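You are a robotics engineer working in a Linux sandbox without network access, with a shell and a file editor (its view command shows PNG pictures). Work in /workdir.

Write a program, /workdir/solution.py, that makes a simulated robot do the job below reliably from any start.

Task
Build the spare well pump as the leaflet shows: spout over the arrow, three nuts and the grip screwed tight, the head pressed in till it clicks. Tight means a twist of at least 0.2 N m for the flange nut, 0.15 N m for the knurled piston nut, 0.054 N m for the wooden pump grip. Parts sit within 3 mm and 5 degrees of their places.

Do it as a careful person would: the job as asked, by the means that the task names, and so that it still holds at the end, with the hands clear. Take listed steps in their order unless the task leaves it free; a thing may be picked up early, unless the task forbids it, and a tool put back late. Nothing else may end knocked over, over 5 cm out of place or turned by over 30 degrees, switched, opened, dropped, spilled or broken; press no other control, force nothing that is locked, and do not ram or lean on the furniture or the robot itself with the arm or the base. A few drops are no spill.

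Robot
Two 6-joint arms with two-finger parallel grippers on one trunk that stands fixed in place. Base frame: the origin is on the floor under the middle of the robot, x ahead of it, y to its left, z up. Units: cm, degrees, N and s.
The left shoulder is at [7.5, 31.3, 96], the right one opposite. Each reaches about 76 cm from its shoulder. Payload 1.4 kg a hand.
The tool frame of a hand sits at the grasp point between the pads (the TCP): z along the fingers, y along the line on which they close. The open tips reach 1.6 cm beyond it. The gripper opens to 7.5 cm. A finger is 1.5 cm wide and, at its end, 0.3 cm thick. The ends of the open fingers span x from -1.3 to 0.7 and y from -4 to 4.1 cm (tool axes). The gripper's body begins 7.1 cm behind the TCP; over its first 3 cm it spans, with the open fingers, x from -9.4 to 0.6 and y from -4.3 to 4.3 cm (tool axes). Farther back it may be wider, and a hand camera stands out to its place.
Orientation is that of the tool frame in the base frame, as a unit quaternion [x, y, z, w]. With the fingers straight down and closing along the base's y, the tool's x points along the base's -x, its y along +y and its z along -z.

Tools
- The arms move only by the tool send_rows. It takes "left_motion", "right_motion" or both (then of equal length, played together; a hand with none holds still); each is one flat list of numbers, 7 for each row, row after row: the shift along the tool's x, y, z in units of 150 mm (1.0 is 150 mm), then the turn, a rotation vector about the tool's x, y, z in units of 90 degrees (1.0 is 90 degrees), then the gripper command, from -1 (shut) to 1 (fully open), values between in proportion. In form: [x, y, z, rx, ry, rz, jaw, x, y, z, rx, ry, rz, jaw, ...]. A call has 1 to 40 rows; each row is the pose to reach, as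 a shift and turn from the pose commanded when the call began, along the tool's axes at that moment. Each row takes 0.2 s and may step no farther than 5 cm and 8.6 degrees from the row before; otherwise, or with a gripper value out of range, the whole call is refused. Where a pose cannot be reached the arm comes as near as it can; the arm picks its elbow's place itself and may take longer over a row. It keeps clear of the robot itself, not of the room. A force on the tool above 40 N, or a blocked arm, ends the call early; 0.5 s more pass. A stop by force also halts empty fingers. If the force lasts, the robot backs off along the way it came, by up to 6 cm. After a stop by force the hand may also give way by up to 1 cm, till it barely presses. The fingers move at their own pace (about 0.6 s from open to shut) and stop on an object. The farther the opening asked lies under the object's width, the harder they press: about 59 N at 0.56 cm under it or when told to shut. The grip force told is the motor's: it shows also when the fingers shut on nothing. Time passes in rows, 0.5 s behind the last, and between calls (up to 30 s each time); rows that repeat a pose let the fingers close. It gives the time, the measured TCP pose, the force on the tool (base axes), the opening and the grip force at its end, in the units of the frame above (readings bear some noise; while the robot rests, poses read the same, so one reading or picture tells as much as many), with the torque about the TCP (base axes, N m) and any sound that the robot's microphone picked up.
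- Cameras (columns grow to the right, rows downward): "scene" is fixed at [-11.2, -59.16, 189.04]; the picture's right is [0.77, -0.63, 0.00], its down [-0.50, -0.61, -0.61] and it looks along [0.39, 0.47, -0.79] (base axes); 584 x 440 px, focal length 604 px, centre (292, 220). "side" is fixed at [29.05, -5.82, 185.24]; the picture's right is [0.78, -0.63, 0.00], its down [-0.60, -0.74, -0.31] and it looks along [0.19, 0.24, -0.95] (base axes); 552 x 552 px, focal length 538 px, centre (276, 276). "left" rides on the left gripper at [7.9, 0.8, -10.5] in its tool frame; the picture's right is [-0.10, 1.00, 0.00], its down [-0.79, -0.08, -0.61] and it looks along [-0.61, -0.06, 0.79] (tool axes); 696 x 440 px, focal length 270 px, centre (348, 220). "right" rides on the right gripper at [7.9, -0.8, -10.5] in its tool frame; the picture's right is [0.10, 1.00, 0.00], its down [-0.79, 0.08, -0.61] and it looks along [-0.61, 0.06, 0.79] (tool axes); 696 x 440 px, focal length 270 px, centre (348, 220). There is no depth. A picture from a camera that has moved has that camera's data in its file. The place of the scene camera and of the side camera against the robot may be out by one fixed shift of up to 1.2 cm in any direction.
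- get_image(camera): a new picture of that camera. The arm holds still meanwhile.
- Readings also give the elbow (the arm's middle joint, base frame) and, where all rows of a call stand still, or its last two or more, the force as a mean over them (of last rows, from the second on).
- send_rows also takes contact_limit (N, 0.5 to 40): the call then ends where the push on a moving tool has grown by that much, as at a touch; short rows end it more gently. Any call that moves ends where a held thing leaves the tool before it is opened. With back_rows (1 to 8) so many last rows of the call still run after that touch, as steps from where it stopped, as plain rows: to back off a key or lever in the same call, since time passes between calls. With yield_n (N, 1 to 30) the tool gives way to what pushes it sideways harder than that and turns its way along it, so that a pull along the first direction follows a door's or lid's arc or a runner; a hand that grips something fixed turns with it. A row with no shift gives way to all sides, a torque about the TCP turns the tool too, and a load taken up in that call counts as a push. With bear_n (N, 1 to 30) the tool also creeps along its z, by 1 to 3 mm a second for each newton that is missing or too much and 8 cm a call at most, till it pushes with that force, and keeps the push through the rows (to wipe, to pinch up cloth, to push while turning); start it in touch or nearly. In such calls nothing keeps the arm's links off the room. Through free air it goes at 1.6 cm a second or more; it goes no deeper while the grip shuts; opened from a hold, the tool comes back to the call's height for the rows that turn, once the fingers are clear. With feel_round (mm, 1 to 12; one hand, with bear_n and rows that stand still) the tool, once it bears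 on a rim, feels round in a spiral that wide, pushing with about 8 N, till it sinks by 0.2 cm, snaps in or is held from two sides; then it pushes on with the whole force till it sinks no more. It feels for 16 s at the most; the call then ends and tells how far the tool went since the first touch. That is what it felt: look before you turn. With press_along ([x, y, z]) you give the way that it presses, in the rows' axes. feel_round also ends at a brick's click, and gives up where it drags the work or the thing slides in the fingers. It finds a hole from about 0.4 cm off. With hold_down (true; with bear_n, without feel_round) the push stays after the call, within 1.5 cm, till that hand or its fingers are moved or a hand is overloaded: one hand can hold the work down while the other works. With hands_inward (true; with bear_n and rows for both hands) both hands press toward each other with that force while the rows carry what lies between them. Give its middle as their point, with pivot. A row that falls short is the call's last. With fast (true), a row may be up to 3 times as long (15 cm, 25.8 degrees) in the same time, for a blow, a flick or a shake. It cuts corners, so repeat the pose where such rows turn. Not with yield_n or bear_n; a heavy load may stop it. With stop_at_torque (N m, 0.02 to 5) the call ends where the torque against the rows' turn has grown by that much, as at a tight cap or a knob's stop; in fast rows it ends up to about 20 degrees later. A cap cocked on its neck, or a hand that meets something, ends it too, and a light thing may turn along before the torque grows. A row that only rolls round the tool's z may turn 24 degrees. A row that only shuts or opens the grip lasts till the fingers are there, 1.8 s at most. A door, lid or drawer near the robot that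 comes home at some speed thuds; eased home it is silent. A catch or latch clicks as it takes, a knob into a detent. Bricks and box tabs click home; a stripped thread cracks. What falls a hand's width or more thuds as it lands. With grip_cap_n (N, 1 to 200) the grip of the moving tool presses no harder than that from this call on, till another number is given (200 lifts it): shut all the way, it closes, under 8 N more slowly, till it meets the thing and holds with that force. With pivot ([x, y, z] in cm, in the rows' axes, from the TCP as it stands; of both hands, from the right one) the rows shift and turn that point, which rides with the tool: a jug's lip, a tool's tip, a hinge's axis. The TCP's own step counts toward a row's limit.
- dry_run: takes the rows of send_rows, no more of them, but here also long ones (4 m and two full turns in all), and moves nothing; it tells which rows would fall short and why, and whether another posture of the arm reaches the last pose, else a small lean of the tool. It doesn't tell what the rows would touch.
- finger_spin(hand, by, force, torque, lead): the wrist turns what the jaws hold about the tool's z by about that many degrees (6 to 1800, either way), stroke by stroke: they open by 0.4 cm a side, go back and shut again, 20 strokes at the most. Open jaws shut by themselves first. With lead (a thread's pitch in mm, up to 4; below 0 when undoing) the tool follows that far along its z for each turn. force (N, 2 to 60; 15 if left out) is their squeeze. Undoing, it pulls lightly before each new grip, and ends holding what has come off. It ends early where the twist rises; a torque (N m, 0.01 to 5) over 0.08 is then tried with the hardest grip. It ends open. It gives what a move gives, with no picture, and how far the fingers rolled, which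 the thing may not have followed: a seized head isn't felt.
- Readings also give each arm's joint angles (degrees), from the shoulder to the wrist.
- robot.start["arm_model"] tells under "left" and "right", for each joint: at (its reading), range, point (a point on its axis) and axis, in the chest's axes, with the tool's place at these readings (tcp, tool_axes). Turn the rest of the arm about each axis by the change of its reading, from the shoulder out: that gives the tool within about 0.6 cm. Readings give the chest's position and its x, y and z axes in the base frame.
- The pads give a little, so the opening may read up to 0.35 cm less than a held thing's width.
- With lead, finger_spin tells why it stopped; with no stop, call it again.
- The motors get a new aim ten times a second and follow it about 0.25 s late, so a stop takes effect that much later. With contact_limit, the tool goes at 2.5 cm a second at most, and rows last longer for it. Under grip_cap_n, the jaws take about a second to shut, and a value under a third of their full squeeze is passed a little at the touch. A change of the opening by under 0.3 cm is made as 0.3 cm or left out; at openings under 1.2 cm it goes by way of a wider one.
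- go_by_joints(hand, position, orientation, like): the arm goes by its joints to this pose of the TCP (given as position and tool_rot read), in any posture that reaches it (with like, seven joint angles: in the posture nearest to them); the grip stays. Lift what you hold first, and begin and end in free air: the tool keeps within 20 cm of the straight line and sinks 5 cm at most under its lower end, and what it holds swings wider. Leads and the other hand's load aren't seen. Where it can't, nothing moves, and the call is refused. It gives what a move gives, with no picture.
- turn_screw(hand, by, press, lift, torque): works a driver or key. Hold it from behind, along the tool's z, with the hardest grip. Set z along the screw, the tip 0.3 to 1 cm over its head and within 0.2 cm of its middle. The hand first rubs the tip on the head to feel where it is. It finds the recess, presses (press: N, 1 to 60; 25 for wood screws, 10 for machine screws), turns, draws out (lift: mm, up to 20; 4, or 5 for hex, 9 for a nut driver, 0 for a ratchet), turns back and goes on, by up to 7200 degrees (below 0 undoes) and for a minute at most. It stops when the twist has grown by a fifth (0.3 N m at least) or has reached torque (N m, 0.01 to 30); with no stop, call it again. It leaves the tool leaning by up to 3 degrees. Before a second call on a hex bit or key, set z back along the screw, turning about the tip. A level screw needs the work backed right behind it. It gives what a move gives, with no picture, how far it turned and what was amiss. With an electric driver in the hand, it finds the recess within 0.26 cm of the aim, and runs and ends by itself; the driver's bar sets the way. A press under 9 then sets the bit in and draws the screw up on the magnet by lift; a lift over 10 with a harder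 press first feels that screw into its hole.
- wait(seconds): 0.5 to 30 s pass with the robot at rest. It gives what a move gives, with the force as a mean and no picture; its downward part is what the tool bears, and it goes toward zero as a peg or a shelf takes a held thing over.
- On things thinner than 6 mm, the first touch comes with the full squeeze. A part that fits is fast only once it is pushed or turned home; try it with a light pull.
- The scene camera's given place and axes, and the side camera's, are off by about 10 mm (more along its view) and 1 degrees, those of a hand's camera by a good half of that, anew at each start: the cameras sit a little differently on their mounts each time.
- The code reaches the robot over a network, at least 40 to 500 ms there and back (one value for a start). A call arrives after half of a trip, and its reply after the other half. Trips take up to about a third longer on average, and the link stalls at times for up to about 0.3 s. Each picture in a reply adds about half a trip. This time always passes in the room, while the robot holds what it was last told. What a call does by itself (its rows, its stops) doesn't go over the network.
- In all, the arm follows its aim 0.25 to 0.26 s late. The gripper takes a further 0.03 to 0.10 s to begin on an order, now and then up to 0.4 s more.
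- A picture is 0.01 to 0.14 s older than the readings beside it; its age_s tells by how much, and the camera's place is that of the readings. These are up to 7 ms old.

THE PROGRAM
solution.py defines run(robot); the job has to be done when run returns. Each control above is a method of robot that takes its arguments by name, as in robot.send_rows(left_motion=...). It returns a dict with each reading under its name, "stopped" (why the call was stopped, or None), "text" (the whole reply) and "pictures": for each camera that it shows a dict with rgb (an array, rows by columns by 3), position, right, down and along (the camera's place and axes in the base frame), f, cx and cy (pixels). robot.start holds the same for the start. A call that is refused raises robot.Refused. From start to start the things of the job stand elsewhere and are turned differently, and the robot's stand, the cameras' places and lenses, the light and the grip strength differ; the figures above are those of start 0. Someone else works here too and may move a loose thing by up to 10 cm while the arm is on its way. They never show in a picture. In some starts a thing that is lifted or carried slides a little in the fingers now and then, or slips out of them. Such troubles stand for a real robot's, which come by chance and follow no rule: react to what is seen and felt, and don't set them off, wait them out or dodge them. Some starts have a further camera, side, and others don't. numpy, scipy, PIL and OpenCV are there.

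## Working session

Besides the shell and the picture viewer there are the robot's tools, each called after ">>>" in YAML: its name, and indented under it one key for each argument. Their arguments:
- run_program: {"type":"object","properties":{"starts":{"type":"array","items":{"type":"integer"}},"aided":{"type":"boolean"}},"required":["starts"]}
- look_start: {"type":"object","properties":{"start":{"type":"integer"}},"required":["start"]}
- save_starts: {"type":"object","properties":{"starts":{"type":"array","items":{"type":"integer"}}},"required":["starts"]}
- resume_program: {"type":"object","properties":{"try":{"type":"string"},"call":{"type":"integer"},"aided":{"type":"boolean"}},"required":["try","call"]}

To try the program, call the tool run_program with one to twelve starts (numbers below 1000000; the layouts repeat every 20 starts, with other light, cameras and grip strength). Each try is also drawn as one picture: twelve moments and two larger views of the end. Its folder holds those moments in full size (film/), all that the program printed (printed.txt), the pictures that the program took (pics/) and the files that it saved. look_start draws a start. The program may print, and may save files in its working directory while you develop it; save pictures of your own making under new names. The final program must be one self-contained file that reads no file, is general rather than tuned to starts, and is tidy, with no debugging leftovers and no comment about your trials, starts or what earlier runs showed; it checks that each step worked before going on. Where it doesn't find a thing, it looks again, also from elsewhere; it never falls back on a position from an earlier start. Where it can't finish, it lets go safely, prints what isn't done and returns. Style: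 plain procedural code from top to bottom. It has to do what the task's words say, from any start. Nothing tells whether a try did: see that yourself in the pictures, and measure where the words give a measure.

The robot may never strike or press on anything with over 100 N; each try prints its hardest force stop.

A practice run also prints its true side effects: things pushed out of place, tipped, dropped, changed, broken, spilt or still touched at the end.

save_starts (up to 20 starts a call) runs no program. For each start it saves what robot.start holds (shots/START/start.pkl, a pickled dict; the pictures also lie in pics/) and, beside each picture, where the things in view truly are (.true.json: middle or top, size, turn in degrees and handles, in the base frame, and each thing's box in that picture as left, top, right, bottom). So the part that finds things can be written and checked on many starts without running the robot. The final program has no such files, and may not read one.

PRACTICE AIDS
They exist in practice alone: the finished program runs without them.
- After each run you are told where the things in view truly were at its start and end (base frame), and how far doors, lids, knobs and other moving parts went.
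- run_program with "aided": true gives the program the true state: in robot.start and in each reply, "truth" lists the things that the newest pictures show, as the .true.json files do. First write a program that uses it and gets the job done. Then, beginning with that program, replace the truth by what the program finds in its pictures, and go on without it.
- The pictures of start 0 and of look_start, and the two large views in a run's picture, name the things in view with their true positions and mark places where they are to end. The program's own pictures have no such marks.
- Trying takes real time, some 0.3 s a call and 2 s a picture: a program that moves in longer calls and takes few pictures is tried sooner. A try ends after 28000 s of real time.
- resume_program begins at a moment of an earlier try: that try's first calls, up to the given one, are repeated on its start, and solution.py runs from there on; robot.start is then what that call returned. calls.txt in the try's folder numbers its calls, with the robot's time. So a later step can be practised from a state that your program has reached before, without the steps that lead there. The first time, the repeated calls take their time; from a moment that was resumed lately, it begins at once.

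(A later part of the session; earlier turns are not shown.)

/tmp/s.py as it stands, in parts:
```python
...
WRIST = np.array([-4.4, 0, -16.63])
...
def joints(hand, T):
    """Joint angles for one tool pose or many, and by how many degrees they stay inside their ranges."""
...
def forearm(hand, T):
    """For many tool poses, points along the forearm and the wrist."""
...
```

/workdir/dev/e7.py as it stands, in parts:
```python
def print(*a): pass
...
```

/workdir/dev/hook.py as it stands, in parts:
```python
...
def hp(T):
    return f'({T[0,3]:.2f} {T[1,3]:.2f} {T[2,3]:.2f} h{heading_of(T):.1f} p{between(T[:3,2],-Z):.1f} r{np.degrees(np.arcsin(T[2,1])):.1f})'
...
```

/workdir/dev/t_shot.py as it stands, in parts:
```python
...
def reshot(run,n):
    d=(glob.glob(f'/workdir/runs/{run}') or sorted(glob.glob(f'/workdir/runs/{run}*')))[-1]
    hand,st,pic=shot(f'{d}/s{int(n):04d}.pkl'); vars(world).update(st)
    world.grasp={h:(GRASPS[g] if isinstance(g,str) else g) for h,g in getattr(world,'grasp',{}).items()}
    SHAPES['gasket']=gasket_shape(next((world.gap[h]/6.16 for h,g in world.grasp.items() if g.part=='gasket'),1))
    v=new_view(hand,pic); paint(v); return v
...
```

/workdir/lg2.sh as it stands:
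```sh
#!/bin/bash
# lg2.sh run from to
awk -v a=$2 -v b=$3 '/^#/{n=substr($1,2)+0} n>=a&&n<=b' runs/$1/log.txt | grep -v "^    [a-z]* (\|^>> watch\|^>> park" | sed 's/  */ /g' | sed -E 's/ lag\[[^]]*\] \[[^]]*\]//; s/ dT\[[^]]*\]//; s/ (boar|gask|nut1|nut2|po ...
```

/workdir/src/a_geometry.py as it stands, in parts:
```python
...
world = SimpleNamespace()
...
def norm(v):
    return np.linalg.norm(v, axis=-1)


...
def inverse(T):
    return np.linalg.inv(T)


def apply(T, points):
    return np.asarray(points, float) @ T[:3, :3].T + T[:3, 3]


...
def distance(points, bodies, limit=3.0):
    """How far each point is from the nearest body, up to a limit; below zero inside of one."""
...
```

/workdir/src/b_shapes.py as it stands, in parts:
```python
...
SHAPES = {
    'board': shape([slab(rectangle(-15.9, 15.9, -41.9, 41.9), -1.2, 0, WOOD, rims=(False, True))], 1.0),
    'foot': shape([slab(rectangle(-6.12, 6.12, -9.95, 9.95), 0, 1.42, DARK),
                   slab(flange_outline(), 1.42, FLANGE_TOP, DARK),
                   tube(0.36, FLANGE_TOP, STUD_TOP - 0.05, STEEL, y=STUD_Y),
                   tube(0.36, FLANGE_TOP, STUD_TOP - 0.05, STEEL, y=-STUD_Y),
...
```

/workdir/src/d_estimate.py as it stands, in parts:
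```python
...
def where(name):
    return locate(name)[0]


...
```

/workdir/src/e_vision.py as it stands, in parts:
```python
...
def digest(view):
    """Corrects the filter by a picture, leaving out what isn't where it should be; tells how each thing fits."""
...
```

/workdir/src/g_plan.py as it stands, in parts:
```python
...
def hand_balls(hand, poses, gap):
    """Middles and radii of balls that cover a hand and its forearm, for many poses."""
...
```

```bash
cd /workdir; sed -n 1,30p runs/064_start215/log.txt | cut -c1-150; sed -n 88,123p runs/064_start215/log.txt | cut -c1-170;  W=200 ./lg2.sh 064_start215 348 456 | grep -v "^#[0-9]* t[0-9]* . n[0-9]* .*g\(7.4\|0.0\)"
```

```text
>> free_hands 
>> park right
#1 t2 r n3 (26.84 -38.07 100.87 h9.8 p19.7 r-0.1) lag[-0.15 -0.07 -0.13] [-0.2  0.3 -0.2] F[1.5, -0.9, 1.8] T[0.05, 0.08, -0.04] g7.5/0.1   
>> park left
#2 t4 l n5 (27.08 38.16 101.01 h-9.8 p20.2 r0.3) lag[0.09 0.16 0.01] [ 0.2 -0.2  0.2] F[0.5, 1.0, 0.6] T[0.02, -0.01, 0.04] g7.5/0.1   
#3 t6 l n8 (29.89 9.99 105.99 h-0.1 p17.9 r0.0) lag[-0.11 -0.01 -0.01] [ 0.   0.1 -0.1] F[-1.4, 2.4, -2.1] T[-0.04, 0.0, -0.05] g0.0/44.1   
#5 t9 l n5 (33.95 15.16 100.05 h35.1 p10.2 r0.3) lag[-0.04  0.16  0.04] [ 0.4 -0.   0.1] F[-0.1, 0.6, 0.6] T[0.03, 0.01, 0.01] g7.48/0.0   
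#7 t12 l n5 (37.90 28.08 99.97 h0.3 p15.0 r0.0) lag[-0.1   0.08 -0.03] [ 0.  -0.1  0.3] F[1.0, -0.4, 0.6] T[0.0, 0.03, 0.03] g0.0/46.0   
#9 t15 l n8 (36.01 22.05 100.99 h-64.6 p17.9 r0.0) lag[ 0.01  0.05 -0.01] [0.1 0.  0.4] F[-2.4, 0.3, -1.7] T[-0.06, -0.02, 0.02] g7.5/0.1   
>> park left
#11 t18 l n7 (27.07 37.97 100.97 h-10.2 p20.0 r-0.1) lag[ 0.08 -0.03 -0.03] [-0.1  0.  -0.2] F[1.4, 1.0, 1.4] T[-0.02, 0.02, -0.02] g7.5/0.1   
#12 t21 r n8 (29.93 -9.96 106.04 h0.2 p18.1 r0.2) lag[-0.07  0.04  0.04] [ 0.2 -0.2  0.2] F[-1.8, -0.5, -0.9] T[-0.01, -0.02, 0.07] g0.0/46.4   
#14 t23 r n5 (33.96 -14.93 100.01 h-34.8 p10.1 r-0.3) lag[-0.03  0.08  0.  ] [-0.3  0.1  0.2] F[2.9, 0.7, 0.3] T[-0.03, 0.03, 0.01] g7.5/0.1   
#16 t26 r n5 (37.94 -28.06 99.99 h-0.2 p14.9 r-0.1) lag[-0.06 -0.06 -0.01] [-0.1  0.1 -0.2] F[-1.4, -0.1, 0.0] T[-0.03, -0.01, -0.06] g0.0/45.8   
#18 t29 r n8 (36.01 -22.03 100.95 h64.7 p17.8 r0.0) lag[ 0.01 -0.03 -0.05] [-0.2  0.1 -0.3] F[-0.8, -0.7, -0.8] T[-0.01, -0.02, -0.04] g7.48/0.0   
>> park right
#20 t32 r n7 (27.04 -38.04 101.09 h10.4 p20.0 r0.1) lag[ 0.04 -0.04  0.09] [0.1 0.  0.4] F[-0.1, -0.6, -0.5] T[0.06, 0.03, 0.03] g7.48/0.0   
>> free_hands 
>> park right
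>> park left
#21 t34 l n3 (35.91 44.04 98.78 h-24.8 p20.0 r-0.1) lag[-0.08  0.04 -0.22] [-0.1  0.   0.2] F[-3.0, -1.8, -2.6] T[-0.03, -0.03, 0.02] g7.5/0.0   
#23 t36 l n5 (43.88 29.99 97.98 h-35.1 p25.1 r0.0) lag[-0.12 -0.01 -0.02] [-0.1 -0.1 -0.1] F[-2.8, -0.5, -1.3] T[-0.04, -0.03, -0.03] g0.0/45.8   
#25 t39 l n5 (30.07 19.98 97.97 h-10.0 p0.4 r-0.2) lag[ 0.08 -0.02 -0.03] [-0.3 -0.3  0. ] F[2.6, -0.7, 1.1] T[-0.03, -0.02, -0.05] g7.5/0.1   
#27 t41 l n4 (37.95 8.06 101.86 h-15.4 p24.7 r0.0) lag[-0.05  0.06 -0.14] [ 0.1  0.3 -0.4] F[-2.1, 2.9, -2.5] T[0.01, 0.04, -0.02] g0.0/46.5   
>> park left
#29 t44 l n9 (26.96 38.13 101.03 h-10.0 p20.2 r-0.0) lag[-0.04  0.13  0.03] [-0.1 -0.2  0. ] F[0.3, 0.3, -0.1] T[-0.03, 0.02, 0.0] g0.0/45.8   
#30 t46 r n3 (35.89 -44.06 98.96 h24.9 p20.1 r-0.2) lag[-0.1  -0.06 -0.04] [-0.1 -0.1 -0.1] F[-2.2, 1.7, -2.2] T[-0.03, -0.01, -0.02] g7.48/0.1   
#32 t49 r n5 (43.91 -29.91 97.95 h35.1 p24.8 r-0.0) lag[-0.09  0.09 -0.05] [-0.2  0.2  0.1] F[-1.8, -0.2, 0.3] T[0.0, 0.02, 0.04] g0.0/45.6   
#34 t51 r n5 (29.89 -19.93 98.08 h10.3 p0.1 r0.1) lag[-0.1   0.07  0.08] [0.  0.1 0.3] F[-2.2, -1.6, -0.9] T[0.05, -0.03, 0.03] g7.5/0.0   
#36 t54 r n4 (37.80 -7.98 102.02 h15.2 p24.7 r0.0) lag[-0.2   0.02  0.02] [-0.1  0.3  0.2] F[2.5, 1.6, 2.1] T[0.01, 0.03, 0.06] g0.0/46.4   
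>> lay poppet (54.47 27.67 73.20 tilt0.0@0 yaw0.0)
>> lay knurl (41.62 31.40 73.20 tilt90.0@0 yaw0.0)
>> lay seal (68.04 -25.31 72.98 tilt28.0@-90 yaw-90.0)
>> lay nut1 (52.73 14.84 73.20 tilt0.0@0 yaw0.0)
>> lay nut2 (56.46 9.71 73.20 tilt0.0@0 yaw0.0)
>> search []
    foot (67.92 17.21 73.26 tilt0.2@-165 yaw-179.9) None 
    gasket (51.90 46.22 73.95 tilt0.3@131 yaw-0.3) None 
    barrel (67.90 46.22 73.18 tilt0.2@-37 yaw-179.9) None 
    poppet (54.54 27.75 73.21 tilt0.0@-94 yaw-1.0) None 
    nut1 (52.63 14.93 73.19 tilt0.0@19 yaw0.2) None 
    nut2 (56.42 9.83 73.18 tilt0.0@-7 yaw0.8) None 
    piston (47.69 -21.68 73.32 tilt0.1@-4 yaw0.8) None 
    seal (68.12 -25.25 72.97 tilt27.8@-87 yaw-90.8) None 
    knurl (41.64 31.18 73.20 tilt90.8@4 yaw174.3) None 
    head (65.86 -16.76 73.18 tilt0.3@140 yaw-1.5) None 
    grip (52.86 -14.76 73.23 tilt0.3@-64 yaw0.3) None 
== survey5 call 92 t 138 real 182
>> examine knurl
>> park right
>> watch left
#93 t149 l n6 (39.56 35.27 83.00 h-49.7 p34.9 r-0.1) lag[-0.11  0.09 -0.06] [0.  0.2 0.3] F[-2.4, -1.7, 1.0] T[0.06, 0.03, 0.05] g7.5/0.1   
#94 look l dT[-0.18  0.02  0.11  0.19 -0.26 -0.15] boar:500/99 barr:475/94 gask:870/94 foot:491/90 popp:133/96 nut1:97/97 nut2:60/70 left:241/98 |
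>> watch left
#95 t154 l n15 (41.95 28.84 79.81 h70.0 p35.2 r0.2) lag[-0.04  0.09  0.  ] [0.1 0.1 0.1] F[0.8, -0.9, 0.0] T[0.02, 0.03, -0.02] g7.5/0.1   
#96 look l dT[ 0.07 -0.01 -0.05  0.14  0.19 -0.06] boar:455/100 barr:164/93 gask:331/90 foot:452/75 popp:312/99 left:241/100 |
>> lay knurl (41.66 31.28 73.20 tilt90.0@0 yaw0.0)
>> lay knurl (44.23 31.55 73.20 tilt90.0@-168 yaw-168.0)
>> lay knurl (44.11 31.01 73.20 tilt90.0@168 yaw168.0)
>> lay knurl (41.77 30.52 73.20 tilt90.0@24 yaw24.0)
>> lay knurl (41.97 31.78 73.20 tilt90.0@-48 yaw-48.0)
>> lay knurl (42.96 30.58 72.00 tilt0.0@0 yaw0.0)
>> lay knurl (41.64 31.24 73.25 tilt90.7@4 yaw150.2)
>> lay knurl (44.22 31.42 73.22 tilt89.3@-176 yaw-29.8)
>> expect knurl 192/1.00/0.91 219/0.95/0.77
>>>> bring the foot within reach
#348 look l head:486/97 left:239/97 |
>> expect barrel 738/0.96/0.90 826/0.99/0.48
 barrel depth 2.65 (-0.01 0.04 3.75 tilt0.4@-21 yaw0.0)
== s3 call 348 t 473 real 754
>>>> put the first flange nut on
>> lay nut1 (59.29 41.87 73.17 tilt1.1@13 yaw10.9)
>> lay nut2 (49.18 24.35 73.26 tilt0.2@-31 yaw39.3)
>> reach left nut1 (58.67 41.75 75.04 h10.9 p48.9 r-0.0)
#351 t482 l n6 (45.94 6.48 92.46 h-28.9 p56.6 r-0.3) F[2.4, -1.4, 0.2] T[-0.01, -0.03, 0.04] g4.41/0.0 
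#352 t484 l n10 (55.76 41.23 77.72 h10.8 p49.1 r-0.0) F[-2.1, -0.8, 0.9] T[0.0, -0.01, 0.04] g4.41/0.0 
#353 look l left:232/98 |
>> expect nut1 213/0.92/0.01
!!!! Trouble('the nut1 is not where it should be') ['put_on_nut', 'bring_in', 'fetch', 'pick', 'reach', 'expect']
>> free_hands 
#354 t486 l n2 (55.72 41.25 77.68 h10.9 p49.2 r-0.1) F[-1.0, 0.5, 0.3] T[0.01, 0.0, 0.01] g5.81/0.1  
#355 t487 l n2 (52.84 40.90 80.21 h11.1 p49.4 r-0.1) F[2.2, 0.2, -0.8] T[0.0, -0.04, 0.03] g5.81/0.0 
#356 t490 l n9 (27.00 37.93 100.87 h-9.8 p20.2 r0.2) F[0.3, -0.4, -1.2] T[0.01, -0.06, 0.03] g5.81/0.0 
#357 t492 l n3 (35.93 44.01 98.97 h-24.8 p19.8 r0.3) F[-2.8, -1.4, -1.2] T[0.02, 0.03, 0.03] g7.5/0.1 
#361 t498 l n5 (30.01 20.07 97.98 h-10.0 p0.2 r0.0) F[-0.1, 0.7, -0.6] T[-0.02, -0.03, -0.07] g7.5/0.0 
>> search []
>> search []
>> search ['nut1', 'nut2']
>> lay nut2 (45.85 68.78 72.53 tilt45.0@144 yaw144.0)
>> lay nut1 (55.71 76.23 73.30 tilt90.0@120 yaw120.0)
>> search []
 nut1 (55.84 76.26 73.29 tilt89.9@122 yaw93.4) None 
 nut2 (46.12 68.45 72.49 tilt44.6@144 yaw144.2) None 
== survey6 call 374 t 516 real 821
>> examine nut1
#375 t525 l n12 (44.91 75.17 84.14 h10.0 p49.7 r0.3) F[-2.5, -4.6, -0.2] T[0.05, 0.05, 0.01] g7.5/0.0 
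#376 look l left:240/98 |
#377 t528 l n9 (54.06 69.71 81.59 h79.8 p49.7 r-0.2) F[-5.8, -2.5, -0.5] T[-0.01, -0.02, -0.04] g7.5/0.1 
#378 look l left:240/100 |
>> lay nut1 (55.84 76.26 73.29 tilt89.9@122 yaw93.4)
>> expect nut1 159/0.50/0.06 157/0.62/0.37
>> examine nut2
#379 t533 l n11 (41.27 69.68 78.84 h-9.8 p50.1 r0.1) F[0.4, 2.7, -0.2] T[-0.02, 0.05, 0.0] g7.5/0.1 
#380 look l left:240/100 |
#381 t537 l n11 (44.88 64.57 78.84 h79.7 p50.2 r0.2) F[-3.0, -3.0, 1.5] T[0.01, -0.04, -0.02] g7.5/0.1 
#382 look l left:240/98 |
>> lay nut2 (46.09 68.73 72.49 tilt44.6@144 yaw144.1)
>> expect nut2 216/0.21/0.00 144/0.48/0.28
>> free_hands 
#383 t542 l n12 (26.95 38.13 101.05 h-9.9 p19.8 r0.4) F[-0.4, -0.7, -1.2] T[0.02, -0.02, 0.03] g7.5/0.0 
#386 t548 l n5 (33.99 15.16 100.03 h34.9 p10.2 r-0.1) F[1.3, -0.2, 1.1] T[0.03, -0.02, 0.0] g7.5/0.1 
>> search []
>> search []
>> search ['nut1', 'nut2']
>> lay nut1 (85.26 -42.71 73.30 tilt90.0@-24 yaw-24.0)
>> lay nut2 (44.55 74.52 73.30 tilt90.0@144 yaw144.0)
>> search ['nut1']
>> lay nut1 (86.05 -42.26 72.53 tilt45.0@-96 yaw-96.0)
 nut1 (85.91 -41.89 72.47 tilt43.9@-101 yaw-98.6) None 
 nut2 (44.62 74.36 73.29 tilt90.5@146 yaw-34.9) None 
== survey7 call 401 t 572 real 910
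>> examine nut1
#403 look r righ:248/88 |
#405 look r righ:248/100 |
>> lay nut1 (85.87 -42.02 72.47 tilt43.9@-101 yaw-98.7)
>> expect nut1 129/0.57/0.68 93/0.27/0.28
>> examine nut2
#408 look l left:240/100 |
#410 look l left:240/98 |
>> lay nut2 (44.99 74.54 73.28 tilt90.5@145 yaw-35.6)
>> expect nut2 221/0.24/0.04 185/0.63/0.41
>>>> put the first flange nut on
>> lay nut1 (45.15 74.83 73.34 tilt90.0@148 yaw148.7)
>> lay nut2 (85.44 -42.78 72.39 tilt45.5@-105 yaw-101.7)
!!!! Trouble('the nut1 is out of reach') ['put_on_nut', 'bring_in', 'fetch', 'move_aside']
>> free_hands 
#416 t609 l n5 (30.02 20.09 98.05 h-10.2 p0.3 r-0.1) F[-1.2, 0.8, -0.9] T[0.02, -0.03, -0.02] g7.5/0.1 
#425 t622 r n5 (29.92 -20.02 97.94 h10.3 p0.3 r0.2) F[2.5, 0.3, 1.1] T[0.01, 0.01, 0.02] g7.5/0.1 
>> search []
>> search []
>> search ['nut2']
>> lay nut2 (44.79 68.15 72.53 tilt45.0@96 yaw96.0)
>> search []
 nut1 (44.70 74.71 73.36 tilt90.3@148 yaw-31.9) None 
 nut2 (44.54 68.16 72.53 tilt45.2@93 yaw94.0) None 
== survey8 call 429 t 628 real 1000
>> examine nut2
#431 look l left:240/100 |
#433 look l left:240/96 |
>> lay nut2 (44.54 68.16 72.53 tilt45.2@93 yaw94.0)
>> expect nut2 213/0.03/0.00 181/0.40/0.44
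>> free_hands 
#441 t658 l n8 (36.11 22.11 101.03 h-64.6 p18.0 r-0.0) F[-2.4, 0.1, -1.7] T[-0.01, -0.04, 0.04] g7.5/0.0 
#443 t661 l n7 (27.00 37.95 101.06 h-10.2 p19.9 r0.1) F[1.5, 1.3, 0.9] T[0.01, 0.0, 0.01] g7.5/0.1 
#450 t673 r n8 (36.00 -22.05 101.00 h64.8 p17.8 r-0.2) F[-2.4, -0.5, -2.1] T[-0.01, 0.0, -0.02] g7.5/0.1 
#452 t676 r n7 (26.90 -37.98 100.86 h10.2 p19.7 r0.1) F[-0.9, -0.5, -0.5] T[0.02, 0.0, 0.02] g7.5/0.0 
>> search []
>> search []
>> search ['nut2']
>> lay nut2 (48.80 23.60 73.73 tilt45.0@48 yaw48.0)
>> search []
 nut1 (44.68 74.57 73.36 tilt90.6@149 yaw-32.7) None 
 nut2 (48.89 23.56 73.51 tilt39.9@56 yaw52.0) None 
== survey9 call 452 t 676 real 1073
>> examine nut2
#453 t683 l n8 (46.70 25.44 80.77 h-29.8 p34.9 r-0.1) F[-2.2, 0.3, 0.7] T[0.0, 0.08, -0.02] g7.5/0.1 
#454 look l grip:89/93 pist:295/98 left:146/100 |
#455 t687 l n12 (47.76 21.58 80.75 h59.9 p35.1 r-0.1) F[-2.8, 1.9, 0.3] T[-0.02, 0.04, -0.02] g7.5/0.1 
#456 look l left:240/100 |
>> lay nut2 (49.21 24.23 73.20 tilt0.0@0 yaw0.0)
>> lay nut2 (48.80 23.57 73.73 tilt45.0@72 yaw72.0)
>> lay nut2 (48.58 24.46 73.73 tilt45.0@-24 yaw-24.0)
>> lay nut2 (49.67 23.78 73.73 tilt45.0@144 yaw144.0)
>> lay nut2 (48.60 23.69 73.73 tilt45.0@48 yaw48.0)
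>> lay nut2 (49.55 24.68 73.73 tilt45.0@-144 yaw-144.0)
>> lay nut2 (49.99 24.39 74.50 tilt90.0@-168 yaw-168.0)
>> lay nut2 (48.90 23.55 73.51 tilt39.9@56 yaw52.0)
>> lay nut2 (49.61 23.30 74.50 tilt90.0@120 yaw120.0)
>> lay nut2 (48.06 24.23 74.50 tilt90.0@0 yaw0.0)
>> lay nut2 (48.96 25.10 74.50 tilt90.0@-72 yaw-72.0)
>> lay nut2 (49.99 24.06 74.50 tilt90.0@168 yaw168.0)
>> lay nut2 (49.91 23.76 74.80 tilt180.0@0 yaw180.0)
>> lay nut2 (49.37 24.13 73.20 tilt0.0@-28 yaw0.3)
>> expect nut2 208/1.00/0.81 210/1.00/0.50
>>>> put the first flange nut on
!!!! Trouble('the nut1 is out of reach') ['put_on_nut', 'bring_in', 'fetch', 'move_aside']
dev: stop after Trouble('the nut1 is out of reach')
```

```bash
cd /workdir; W=200 ./lg2.sh 064_start213 870 935
```

```text
#870 t1150 r n7 (51.00 3.30 98.08 h45.1 p40.4 r0.5) F[3.0, 2.3, 0.3] T[-0.05, 0.03, 0.03] g2.07/53.7 
#871 look l head:379/96 grip:274/90 pist:88/100 left:185/97 | grip d[-0.01 -0.01 -0.01] off[-0.01 0. -0.74] tilt0.4
#872 look r head:562/97 grip:264/93 pist:114/100 righ:117/71 | grip d[-0.03 0.01 0.01] off[ 0. -0.01 -0.73] tilt0.3
#873 t1153 r n5 (51.02 3.25 97.68 h45.1 p40.7 r0.6) F[1.9, 1.8, 4.5] T[-0.2, 0.22, 0.0] g2.07/54.1 
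#874 look l head:374/95 grip:270/97 pist:81/100 left:186/100 | grip d[-0.01 -0.01 0.07] off[-0. -0.01 -1.04] tilt0.6
#875 look r head:520/84 grip:254/90 pist:104/100 righ:117/71 | grip d[-0.02 0.02 -0. ] off[ 0.01 -0.02 -1.04] tilt0.5
>> begin_strokes left neck -90 -10 p92
#876 t1156 l n4 (48.48 6.70 92.54 h-49.6 p91.9 r0.0) F[-1.6, -0.4, 1.1] T[0.02, 0.06, 0.04] g2.15/0.1 
#877 look l head:290/97 grip:228/86 pist:60/98 left:95/100 | grip d[-0. 0.02 0.01] off[ 0.01 0. -1.03] tilt0.6
>> expect piston 60/0.98/1.00
#878 t1157 l n2 (50.35 4.41 92.75 h-50.2 p92.1 r-0.1) F[-1.8, 0.4, 1.2] T[-0.03, -0.01, -0.06] g2.15/0.1 
#879 t1159 l n6 (51.11 4.78 92.83 h-89.7 p91.9 r-0.1) F[-1.5, -0.6, 0.3] T[0.0, -0.02, 0.02] g2.15/0.0 {'fast': True} 
#880 t1168 l n36 (51.11 4.78 92.72 h-89.9 p92.0 r-0.2) F[-3.4, 0.1, 1.8] T[0.04, 0.04, 0.03] g2.22/0.1 {'fast': True} 
#881 look l head:319/97 left:139/91 grip:123/42/t10! | grip d[ 0. -0. 0.] off[ 0.12 0.18 -1.06] tilt1.5
#882 t1177 l n36 (51.46 4.73 92.67 h-89.7 p91.8 r-0.0) F[-1.7, 0.3, 1.5] T[-0.03, 0.02, 0.06] g2.15/0.1 {'fast': True} 
#883 look l head:320/99 pist:62/100 left:136/95 grip:131/51/t10! | grip d[-0. 0. 0.] off[ 0.08 -0. -1.05] tilt2.2
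#884 t1187 l n36 (51.94 4.87 92.66 h-89.8 p92.0 r0.1) F[-2.6, 0.0, 1.4] T[-0.03, 0.0, 0.01] g2.15/0.1 {'fast': True} 
#885 look l head:321/97 left:134/93 grip:143/59/t12! | grip d[-0. 0. 0.] off[ 0.02 0.05 -1.03] tilt3.0
#886 t1196 l n36 (52.11 4.98 92.68 h-89.7 p91.9 r-0.2) F[-3.4, 0.4, 1.1] T[-0.03, -0.01, 0.02] g2.15/0.0 {'fast': True} 
>> nudged ['grip']
#887 look l head:317/96 grip:136/84 left:139/91 | grip d[ 0.06 -0.25 -0.17] off[ 0.01 -0.14 -1.11] tilt1.5
#888 t1204 l n36 (52.24 4.89 92.96 h-61.2 p92.3 r0.4) F[-2.7, 1.3, 1.9] T[0.03, -0.02, 0.08] g0.0/41.7 {'fast': True} stopped in row 29 (left hand): the held thing left the tool; the commanded pose is
#889 t1205 l n2 (52.21 4.85 92.79 h-61.1 p92.0 r0.1) F[1.2, 0.1, -0.4] T[-0.01, 0.01, 0.0] g2.18/0.0 
#890 t1206 l n2 (50.82 7.44 92.76 h-60.9 p91.4 r-0.3) F[1.2, -1.6, -1.1] T[0.02, 0.01, 0.01] g2.18/0.0 
#891 look l head:275/89 grip:237/71 left:60/100 | grip d[ 0.01 0.17 -0.2 ] off[-0.02 0.14 -1.26] tilt2.3
>> begin_strokes left neck -90 -10 p92
#892 t1208 l n2 (50.82 6.19 92.30 h-50.1 p91.4 r-0.3) F[1.7, 0.4, -0.7] T[-0.01, 0.06, -0.04] g2.18/0.0 
#893 t1208 l n1 (50.90 6.20 92.74 h-50.0 p92.0 r0.1) F[1.4, -0.7, -1.9] T[0.03, 0.07, 0.02] g2.18/0.0 
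#894 look l head:285/83 grip:244/82 left:92/100 | grip d[0.03 0.02 0.03] off[-0.01 0.09 -1.23] tilt2.1
>> expect piston 57/0.99/1.00
#895 t1210 l n2 (52.86 4.03 93.19 h-50.2 p92.3 r0.3) F[-3.6, 1.9, 1.2] T[-0.07, -0.04, 0.0] g2.18/0.0 
#896 t1211 l n1 (52.97 3.94 92.72 h-49.8 p91.9 r-0.1) F[0.8, 0.9, 1.2] T[0.03, 0.01, 0.0] g2.18/0.0 
#897 t1213 l n6 (53.66 4.36 92.91 h-90.7 p91.8 r1.2) F[-4.0, 1.0, 0.3] T[-0.08, -0.08, 0.09] g2.18/0.1 {'fast': True} 
>> nudged ['grip']
#898 look l head:327/98 grip:178/95 left:132/93 | grip d[-0.08 -0.11 0.03] off[-0.07 -0.17 -1.22] tilt0.5
#899 t1222 l n36 (53.72 4.44 92.95 h-89.8 p92.1 r0.7) F[-3.0, 0.0, 0.7] T[-0.01, -0.06, 0.07] g2.15/0.1 {'fast': True} 
>> nudged ['grip']
#900 look l head:324/89 grip:136/90 left:136/89 | grip d[-0.15 -0.08 0.08] off[-0.01 -0.31 -1. ] tilt0.7
#901 t1232 l n36 (54.05 4.45 92.74 h-90.1 p92.1 r0.5) F[-2.3, -0.9, 2.2] T[0.01, 0.03, 0.02] g2.15/0.1 {'fast': True} 
#902 look l head:324/98 grip:164/93 left:134/86 | grip d[-0.02 -0.04 0.01] off[ 0.01 -0.24 -0.94] tilt1.0
#903 t1234 l n5 (53.48 4.19 92.52 h-50.2 p92.0 r0.4) F[2.2, -1.0, -0.7] T[0.01, 0.07, -0.03] g2.15/0.1 
#904 t1235 r n6 (54.37 2.84 97.62 h42.8 p45.7 r-5.9) F[-0.9, -0.1, -1.8] T[0.02, 0.2, -0.01] g2.07/53.6 
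#905 t1238 r n8 (54.50 2.96 97.59 h31.5 p46.2 r-6.4) F[-2.1, 0.6, -1.7] T[-0.01, 0.25, 0.06] g2.07/53.7 
#906 t1240 r n8 (54.53 2.99 97.55 h20.1 p46.2 r-6.5) F[-4.9, -2.1, -2.5] T[0.02, 0.16, 0.06] g2.07/54.2 
#907 t1241 l n2 (53.45 4.17 92.52 h-50.2 p91.9 r0.3) F[1.3, -0.6, -1.4] T[-0.03, 0.03, 0.01] g2.15/0.0 
#908 t1244 r n13 (54.55 2.98 97.61 h42.7 p46.2 r-6.4) F[0.1, 2.2, -0.2] T[-0.04, 0.13, 0.0] g2.07/54.2 
#909 t1246 l n3 (53.57 4.23 92.55 h-49.5 p91.8 r-0.6) F[0.4, 0.0, 0.8] T[-0.07, 0.22, 0.01] g0.7/54.2  
#910 t1248 r n9 (54.35 2.80 97.00 h43.1 p45.2 r-6.0) F[-3.3, 1.6, 13.4] T[-0.22, -0.01, -0.03] g2.07/53.7 
#911 t1250 r n7 (54.39 2.97 97.00 h31.2 p45.1 r-6.2) F[-5.5, -0.5, 13.2] T[-0.04, 0.03, 0.04] g2.07/53.7 
#912 t1252 r n7 (54.41 2.97 97.04 h19.9 p45.2 r-6.5) F[-6.0, -2.1, 13.3] T[-0.1, 0.02, 0.05] g2.07/54.2 
#913 t1253 l n2 (53.55 4.24 92.66 h-49.4 p91.9 r-0.2) F[1.3, -0.1, -1.1] T[-0.01, 0.04, 0.03] g2.22/0.1 
#914 t1257 r n18 (54.59 3.01 97.62 h42.8 p46.2 r-6.3) F[-2.0, 0.6, -4.1] T[0.07, 0.06, -0.03] g2.07/53.8 
>> felt right grip -0.01
#915 t1259 l n3 (51.06 7.38 92.61 h-49.7 p91.7 r-0.1) F[1.2, -1.7, -1.7] T[0.03, 0.1, 0.0] g2.22/0.0 
#916 t1260 r n4 (54.60 3.11 97.41 h44.0 p47.6 r-6.8) F[-1.5, 0.3, 5.6] T[-0.19, 0.31, -0.07] g2.07/53.9 
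#917 look l head:273/98 grip:212/83 left:38/100 | grip d[-0.15 -0. 0.48] off[ 0.75 -0.31 -1.02] tilt3.0
#918 look r head:586/95 grip:285/98 righ:118/67 | grip d[-0.37 0.35 -0.37] off[ 0.31 0.06 -1.39] tilt1.3
>> begin_strokes left neck -90 -10 p92
#919 t1263 l n1 (51.62 6.44 92.97 h-50.0 p92.2 r0.1) F[-2.3, 0.3, 2.0] T[-0.02, 0.0, 0.01] g2.22/0.1 
#920 look l head:295/84 grip:256/78 left:46/100 | grip d[-0. 0.01 0.02] off[ 0.3 0.06 -1.38] tilt1.2
>> expect piston 31/0.83/1.00
#921 t1264 l n2 (53.59 4.00 93.07 h-50.1 p92.2 r0.2) F[-2.3, 0.5, 0.9] T[-0.02, -0.01, -0.04] g2.22/0.0 
#922 t1265 l n1 (53.55 4.06 92.82 h-49.9 p92.0 r0.1) F[-1.1, 0.1, 1.7] T[-0.01, 0.03, -0.02] g2.22/0.0 
#923 t1267 l n6 (54.33 4.50 92.93 h-89.9 p92.0 r0.6) F[-3.7, 0.1, 1.3] T[-0.04, 0.0, 0.03] g2.22/0.1 {'fast': True} 
#924 t1276 l n36 (54.30 4.43 92.90 h-89.8 p92.0 r0.7) F[-2.3, -0.4, 1.4] T[-0.02, -0.02, 0.01] g2.22/0.1 {'fast': True} 
>> nudged ['grip']
#925 look l head:326/97 grip:132/89 left:120/86 | grip d[ 0.04 -0.08 0.05] off[ 0.27 0.12 -1.39] tilt2.8
#926 t1285 l n36 (54.52 4.36 92.89 h-89.8 p92.2 r0.2) F[-1.3, -0.6, 1.0] T[-0.04, 0.03, 0.06] g2.15/0.1 {'fast': True} 
#927 look l head:325/97 grip:173/93 left:102/96 | grip d[ 0.02 -0.04 -0.07] off[ 0.36 0.1 -1.48] tilt2.9
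#928 t1294 l n36 (54.34 4.33 92.92 h-89.9 p92.2 r0.2) F[-4.3, 0.3, 0.5] T[0.01, 0.06, 0.02] g2.18/0.0 {'fast': True} 
#929 look l head:330/96 grip:126/90 left:112/92 | grip d[-0.05 -0.02 0.13] off[ 0.36 -0.06 -1.33] tilt3.1
#930 t1296 l n5 (53.58 4.13 92.64 h-50.2 p92.0 r0.1) F[1.7, -0.6, -1.2] T[0.02, 0.12, -0.06] g2.18/0.0 
#931 t1298 r n4 (54.71 3.06 97.30 h44.8 p47.7 r-7.3) F[-7.4, -2.9, 1.9] T[0.07, 0.18, -0.02] g2.07/53.1 
#932 t1300 r n8 (54.74 3.15 97.27 h34.1 p47.5 r-8.2) F[-10.5, -3.8, 2.9] T[0.21, -0.17, 0.11] g2.07/53.3 
#933 t1302 r n7 (54.81 3.08 97.24 h22.5 p47.9 r-8.3) F[-10.7, -4.1, 4.5] T[0.03, 0.31, 0.09] g2.07/54.0 
#934 t1303 l n2 (53.55 4.12 92.65 h-50.3 p92.0 r0.1) F[0.3, -1.1, -0.2] T[0.01, 0.04, 0.0] g2.18/0.1 
#935 t1306 r n13 (54.87 3.09 97.31 h44.5 p47.6 r-7.6) F[-9.1, -3.1, 3.4] T[0.16, -0.21, -0.04] g2.07/54.3 
```

```bash
cd /workdir; cat src/c_arm.py; ls runs/064_start202/film; python - <<'E'
import cv2,glob,numpy as np
fs=sorted(glob.glob('/workdir/runs/064_start202/film/*.png'))
im=cv2.imread(fs[-1]); print(im.shape)
cv2.imwrite('/workdir/v/a.png',cv2.resize(im[0:280,250:600],None,fx=3,fy=3,interpolation=cv2.INTER_CUBIC))
E
grep -c "leant" runs/06[0-4]*/log.txt; sed -n 325,328p runs/064_start202/calls.txt | cut -c1-300
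```

```text
# ---------------------------------------------------------------- the arm

LINKS = (((0, 0, 0), 2, 0), ((2, 0, 0), 1, 0), ((0, 0, 26.4), 1, -90), ((24.5, 0, 6), 1, -90),
         ((0, 0, -7.4), 0, 0), ((0, 0, 0), 2, 0))
WRIST = np.array([-4.4, 0, -16.63])
WRIST_TO_TOOL = shift(*WRIST) @ turn(Y, 180)
MASSES = (0.0, 1.4, 1.0, 0.45, 0.4, 0.8)
LENS = {hand: shift(7.9, 0.8 * s, -10.5) @ turn(Z, 90 + 5.61 * s) @ turn(X, -37.75) for hand, s in SIDE.items()}


def shoulder(hand):
    return np.array([6.0, 30 * SIDE[hand], 96.0])


def chain(hand, angles):
    """The tool's pose, each joint's twist per degree, and the torque that gravity puts on each joint."""
    T, points, axes = shift(*shoulder(hand)), [], []
    for (offset, axis, zero), angle in zip(LINKS, angles):
        T = T @ shift(*offset) @ turn(np.eye(3)[axis], angle + zero)
        points.append(T[:3, 3])
        axes.append(T[:3, axis])
    T, points, axes = T @ WRIST_TO_TOOL, np.array(points), np.array(axes)
    centres = np.vstack([(points[:5] + points[1:]) / 2, apply(T, (-4, 0, -9))])
    moments = np.cross(centres[None] - points[:, None], -0.0981 * Z) * np.triu(np.ones((6, 1)) * MASSES)[..., None]
    return T, np.radians(np.c_[np.cross(points, axes), axes].T), (moments.sum(1) * axes).sum(1)


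def joints(hand, T):
    """Joint angles for one tool pose or many, and by how many degrees they stay inside their ranges."""
    R = T[..., :3, :3]
    wrist = T[..., :3, 3] + R @ WRIST - shoulder(hand)
    base = np.arctan2(wrist[..., 1], wrist[..., 0])
    c, s = np.cos(base)[..., None], np.sin(base)[..., None]
    out, across, up = c * R[..., 0, :] + s * R[..., 1, :], c * R[..., 1, :] - s * R[..., 0, :], R[..., 2, :]
    tilt = np.arctan2(out[..., 2], up[..., 2]) % (2 * np.pi)
    swing = np.arcsin(across[..., 2].clip(-1, 1))
    c, s = -np.cos(tilt), -np.sin(tilt)
    roll = np.arctan2(-np.cos(swing) * across[..., 0] - np.sin(swing) * (s * out[..., 0] + c * up[..., 0]),
                      s * up[..., 0] - c * out[..., 0])
    r = np.hypot(wrist[..., 0], wrist[..., 1]) - 2 - 7.4 * np.sin(tilt)
    h = wrist[..., 2] - 7.4 * np.cos(tilt)
    span = np.hypot(r, h)
    bend = np.arccos(((span ** 2 - 26.4 ** 2 - 25.224 ** 2) / (2 * 26.4 * 25.224)).clip(-1, 1))
    lift = np.arctan2(r, h) - np.arctan2(25.224 * np.sin(bend), 26.4 + 25.224 * np.cos(bend))
    elbow = bend + np.radians(13.76)
    q = np.degrees(np.stack([base, lift, elbow, tilt - lift - elbow, swing, roll], -1))
    room = np.min(np.array([110, 88, 160, 88, 88, 118]) - np.abs(q), -1)
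    return q, np.minimum(room, 5 * (51.3 - span))


def forearm(hand, T):
    """For many tool poses, points along the forearm and the wrist."""
    base, lift, elbow, wrist = np.radians(joints(hand, T)[0].T[:4])
    out = np.c_[np.cos(base), np.sin(base), 0 * base]
    bend = shoulder(hand) + out * (2 + 26.4 * np.sin(lift))[:, None] + Z * 26.4 * np.cos(lift)[:, None]
    centre = T[:, :3, 3] + T[:, :3, :3] @ WRIST
    tilt = (lift + elbow + wrist)[:, None]
    joint = centre - 7.4 * (out * np.sin(tilt) + Z * np.cos(tilt))
    return np.stack([joint + share * (bend - joint) for share in (0, 0.25, 0.5, 0.75, 1)], 1)


def aim(point, heading, pitch):
    """A tool pose with level jaws; its fingers lean from straight down by pitch, toward heading."""
    return shift(*point) @ turn(Z, heading) @ turn(Y, 180 - pitch)

00_0s.png
01_25s.png
02_59s.png
03_94s.png
04_119s.png
05_151s.png
06_190s.png
07_244s.png
08_311s.png
09_432s.png
10_536s.png
11_631s.png
(400, 640, 3)
runs/060_start1/log.txt:0
runs/060_start12/log.txt:0
runs/060_start19/log.txt:0
runs/060_start9/log.txt:0
runs/061_start12/log.txt:0
runs/061_start18/log.txt:0
runs/061_start6/log.txt:0
runs/061_start9/log.txt:0
runs/062_start122/log.txt:0
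runs/062_start133/log.txt:0
runs/062_start135/log.txt:0
runs/062_start136/log.txt:0
runs/063_start204/log.txt:0
runs/063_start207/log.txt:0
runs/063_start214/log.txt:0
runs/063_start219/log.txt:0
runs/064_start202/log.txt:47
runs/064_start213/log.txt:0
runs/064_start215/log.txt:0
runs/064_start216/log.txt:0
325 462.4 s send_rows
326 463.4 s send_rows
327 464.4 s send_rows
328 467.2 s send_rows
```

View /workdir/v/a.png

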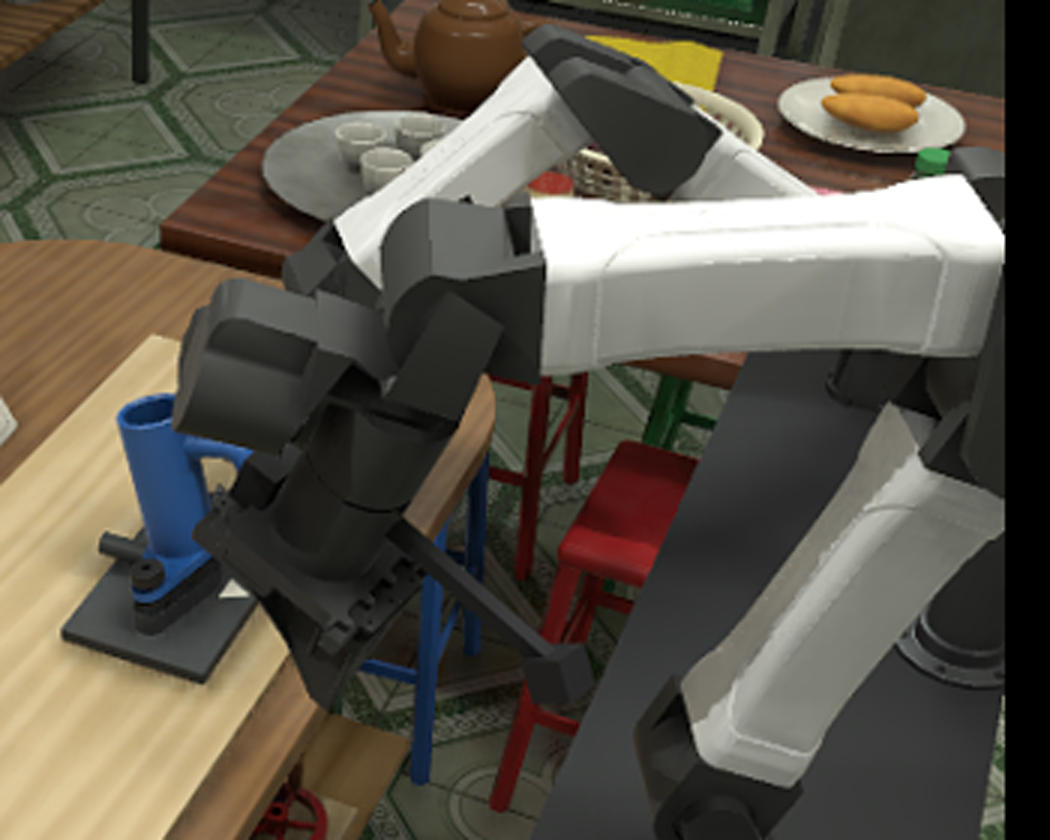

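```bash
cd /workdir; cat src/b_shapes.py | sed -n 1,80p; cat > dev/t_k.py <<'E'
exec(open('/workdir/dev/t_shot.py').read().split("if __name__")[0])
for n in (317,319,351,353):
    v=reshot('064_start202',n); digest(v)
    T=where('right'); q=joints('right',world.read['right'])[0]
    print(n,hp(T),q.round(0), world.reply['right_joint angles'] if 'right_joint angles' in world.reply else '')
    B=where('barrel'); pts=apply(B,SHAPES['barrel'].at)
    m,r=hand_balls('right',T[None],4.4); m=m[0]
    d=distance(m,[(SHAPES['barrel'],B)],20)-r
    for i in np.argsort(d)[:4]: print('   ball',apply(inverse(T),m[i]).round(1),r[i],round(d[i],2))
    loc=apply(inverse(T),pts); W=apply(T,WRIST); J=forearm('right',T[None])[0][0]
    k=norm(pts-W).argmin(); print('   nearest to wrist',pts[k].round(1),'tool',loc[k].round(1),'W',W.round(1),'J',J.round(1), norm(pts[k]-W))
    for name in ('piston','knurl','foot','grip','head'):
        d=distance(m,[(SHAPES[name],where(name))],20)-r; i=d.argmin(); print('   ',name,apply(inverse(T),m[i]).round(1),r[i],round(d[i],2))
E
cd dev; python t_k.py
```

```text
# ---------------------------------------------------------------- the shapes of the parts and of the hand

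# The rod's grey is either dark or bright like steel, which also stands for all other colours.
WOOD, DARK, BLUE, BRASS, LEATHER, HANDLE, TABLE, GREY, STEEL = range(9)
STUD_Y, STUD_TOP, FLANGE_TOP, GASKET_WIDTH, BARREL_HEIGHT, ROD_TOP = 6.6, 6.4, 3.5, 6.16, 12.45, 16.5
ALONG_X, ALONG_Y = turn(Y, 90), turn(X, -90)
OPEN = 7.5


def flange_outline():
    a = np.linspace(-1.32, 1.32, 11)
    end = np.c_[-1.28 * np.sin(a), STUD_Y + 1.28 * np.cos(a)]
    return np.vstack([(3.08, 0), end, (-3.08, 0), -end])


def gasket_shape(squash):
    """The rubber gasket, narrowed to some share of its width as it is between the fingers."""
    scale = (squash, 1, 1)
    holes = [circle(1.9, 0.3)] + [circle(0.54, 0.3, y=y, corners=16) for y in (STUD_Y, -STUD_Y)]
    return shape([slab(flange_outline() * scale[:2], 0, 0.3, DARK)] + [mark(hole * scale) for hole in holes], 0.3)


SHAPES = {
    'board': shape([slab(rectangle(-15.9, 15.9, -41.9, 41.9), -1.2, 0, WOOD, rims=(False, True))], 1.0),
    'foot': shape([slab(rectangle(-6.12, 6.12, -9.95, 9.95), 0, 1.42, DARK),
                   slab(flange_outline(), 1.42, FLANGE_TOP, DARK),
                   tube(0.36, FLANGE_TOP, STUD_TOP - 0.05, STEEL, y=STUD_Y),
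                   tube(0.36, FLANGE_TOP, STUD_TOP - 0.05, STEEL, y=-STUD_Y),
                   tube(0.92, -7.5, -2.5, DARK, x=-2.5, frame=ALONG_X, rims=(True, False)),
                   mark(circle(1.05, FLANGE_TOP)), mark(level([(3.43, 1.28), (3.43, -1.28), (5.5, 0)], 1.42))], 0.3),
    'gasket': gasket_shape(1.0),
    'barrel': shape([slab(flange_outline(), 0, 0.74, BLUE), tube(2.78, 0.74, BARREL_HEIGHT, BLUE),
                     *pipe(0.86, [(2.3, 9.54), (5.87, 9.54), (6.45, 9.33), (6.84, 8.86), (7.39, 7.3)], BLUE),
                     mark(circle(2.22, BARREL_HEIGHT)), mark(circle(0.51, 0.74, y=STUD_Y, corners=16)),
                     mark(circle(0.51, 0.74, y=-STUD_Y, corners=16))], 0.3),
    'poppet': shape([tube(0.87, 0, 1.54, BRASS, rims=(True, False)), tube(1.52, 1.54, 1.94, BRASS),
                     tube(0.63, 1.94, 3.23, BRASS)], 0.2),
    'nut': shape([tube(0.79, 0, 0.5, DARK, rims=(True, False)), tube(1.31, 0.5, 1.57, DARK),
                  mark(circle(0.4, 1.57, corners=16))], 0.2),
    'piston': shape([tube(2.03, 0, 1.39, BRASS), tube(0.39, 1.39, ROD_TOP - 0.05, GREY)], 0.3),
    'seal': shape([tube(2.12, 0, 1.35, LEATHER)], 0.2),
    'knurl': shape([tube(1.19, 0, 2.58, BRASS), mark(circle(0.39, 2.58, corners=16)),
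                    mark(circle(0.39, 0, corners=16), -1)], 0.2),
    'head': shape([tube(2.1, 0, 0.78, BLUE, rims=(True, False)), tube(2.88, 0.78, 1.5, BLUE),
                   tube(1.03, 1.5, 2.73, BRASS), mark(circle(0.43, 2.73, corners=16))], 0.2),
    'grip': shape([tube(0.86, 0, 1.8, STEEL, rims=(True, False)),
                   tube(1.08, -4.43, 4.43, HANDLE, y=-2.77, frame=ALONG_Y)], 0.2),
}
SHAPES['nut1'] = SHAPES['nut2'] = SHAPES['nut']
DISC = shape([tube(2.03, 0, 1.39, BRASS)], 0.3)
FAR_STUD = {key: shape([tube(1.3, 0, STUD_TOP, STEEL, y=y)], 5.0) for key, y in (('stud1', STUD_Y), ('stud2', -STUD_Y))}
LARGE_PARTS = ('foot', 'barrel', 'gasket', 'head', 'grip')
SMALL_PARTS = ('piston', 'poppet', 'knurl', 'seal', 'nut1', 'nut2')
PARTS = ('foot', 'gasket', 'barrel', 'poppet', 'nut1', 'nut2', 'piston', 'seal', 'knurl', 'head', 'grip')

# Cuts through a finger: z, x of its back and of its front, y of its inner and of its outer face.
FINGER_CUTS = ((-6.1, -7.5, 0.92, 0.15, 2.3), (-4.66, -5.57, 0.91, 0.15, 2.0), (-2.98, -3.92, 0.92, 0.06, 1.29),
               (-1.32, -2.76, 0.89, 0.02, 0.61), (1.24, -0.56, 0.87, -0.04, 0.16), (1.6, -0.26, 0.69, 0.0, 0.16))


def finger_shape(side, cuts):
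    outlines = [level(rectangle(back, front, *sorted((side * inner, side * outer))), z)
                for z, back, front, inner, outer in cuts]
    return shape([loft(low, high, DARK, rims=(False, high is outlines[-1]))
                  for low, high in zip(outlines, outlines[1:])], 0.25)


FINGERS = {side: finger_shape(side, FINGER_CUTS) for side in (1, -1)}
CARRIAGE = shape([slab(rectangle(-9.4, 0.9, -3.6, 3.6), -10, -5.9, DARK)], 5.0)


def hand_bodies(T, gap):
    """The two fingers and their carriages."""
    return [(body, T @ shift(y=side * (gap / 2 + out))) for side in (1, -1)
            for body, out in ((FINGERS[side], 0), (CARRIAGE, -0.6))]

317 (47.29 -8.64 78.01 h-52.2 p45.1 r-0.2) [ 38.  55.  75.  51. -44. -88.] [37.8, 54.8, 0.0, 74.8, 50.8, 134.5, 87.9]
   ball [ 0.9  4.1 -4.3] 0.46829999999999994 1.53
   ball [ 0.9  3.8 -3.7] 0.38009999999999994 1.62
   ball [ 0.9  3.5 -3.1] 0.2919 1.71
   ball [ 0.9  3.3 -2.5] 0.204575 1.8
   nearest to wrist [44.7  4.3 87.1] tool [  1.9   5.8 -14.8] W [42.  -1.7 92.9] J [ 42.1  -1.7 100.3] 8.74792294635878
    piston [-2.5  2.2 -1. ] 0.006400000000000015 5.99
    knurl [ 0.9 -2.5  0.7] 0.0 1.0
    foot [ 0.9  3.5 -3.1] 0.2919 1.71
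    grip [-3.  -2.2 -1.6] 0.08353333333333333 3.92
    head [-7.4  4.5 -6. ] 0.7 13.3
319 (49.23 -8.84 77.16 h-51.9 p45.3 r3.2) [ 36.  56.  76.  44. -45. -85.] [36.1, 55.8, 0.0, 75.8, 44.2, 134.5, 85.4]
   ball [ 0.9  4.1 -4.3] 0.46829999999999994 0.53
   ball [ 0.9  3.8 -3.7] 0.38009999999999994 0.62
   ball [ 0.9  3.5 -3.1] 0.2919 0.71
   ball [ 0.9  2.4 -5.7] 0.6636 1.34
   nearest to wrist [44.9  3.9 87. ] tool [  2.2   5.  -15.8] W [43.2 -2.5 92. ] J [42.7 -2.9 99.4] 8.317425015591484
    piston [-3.  -2.2 -1.6] 0.08353333333333333 4.92
    knurl [ 0.9 -3.1 -2. ] 0.146475 1.85
    foot [ 0.9  4.6 -6. ] 0.7 0.3
    grip [-4.  -2.3 -3.1] 0.28896 3.71
    head [-9.3  4.6 -6. ] 0.7 12.3
351 (47.25 -8.38 78.03 h-52.6 p45.2 r-0.0) [ 38.  55.  74.  52. -45. -89.] [38.0, 55.4, 0.0, 73.8, 51.8, 134.6, 88.7]
   ball [ 0.9  4.1 -4.3] 0.46829999999999994 1.53
   ball [ 0.9  3.8 -3.7] 0.38009999999999994 1.62
   ball [ 0.9  3.5 -3.1] 0.2919 1.71
   ball [ 0.9  3.3 -2.5] 0.204575 1.8
   nearest to wrist [44.7  4.3 87.1] tool [  1.8   5.6 -14.6] W [42.  -1.5 92.9] J [ 42.1  -1.4 100.3] 8.584921018347512
    piston [-1.3  2.5  0.4] 0.0 6.0
    knurl [ 0.9 -2.5  0.7] 0.0 1.0
    foot [ 0.9  3.5 -3.1] 0.2919 1.71
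    grip [-3.  -2.9 -1.6] 0.08353333333333333 3.92
    head [-9.3  4.6 -6. ] 0.7 13.3
353 (49.60 -8.44 77.17 h-52.2 p45.6 r4.3) [ 36.  56.  75.  44. -45. -86.] [36.2, 56.2, 0.0, 75.1, 43.7, 134.7, 86.0]
   ball [ 0.9  3.8 -3.7] 0.38009999999999994 0.62
   ball [ 0.9  3.5 -3.1] 0.2919 0.71
   ball [ 0.9  3.3 -2.5] 0.204575 0.8
   ball [ 0.9  3.  -1.8] 0.117425 0.88
   nearest to wrist [45.   4.  87.1] tool [  2.    4.8 -15.7] W [43.3 -2.2 91.9] J [42.8 -2.6 99.3] 8.048985363423718
    piston [-3.  -2.2 -1.6] 0.08353333333333333 4.92
    knurl [ 0.9 -4.1 -4.3] 0.46829999999999994 2.53
    foot [ 0.9  4.6 -6. ] 0.7 0.3
    grip [-3.7 -3.4 -2.7] 0.2384666666666666 3.76
    head [-9.3  4.6 -6. ] 0.7 12.3
```

```bash
cd /workdir; python dev/mont.py 064_start213 877 881 885 900 -s 0.55 -n 2; cp v/a.png v/b.png; python dev/mont.py 064_start215 353 94 454 456 -s 0.55 -n 2; ls runs/064_start215/pics | head -20
```

```text
000_left.json
000_left.png
000_right.json
000_right.png
000_scene.json
000_scene.png
000_side.json
000_side.png
005_left.json
005_left.png
007_left.json
007_left.png
010_left.json
010_left.png
012_left.json
012_left.png
016_right.json
016_right.png
019_right.json
019_right.png
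```

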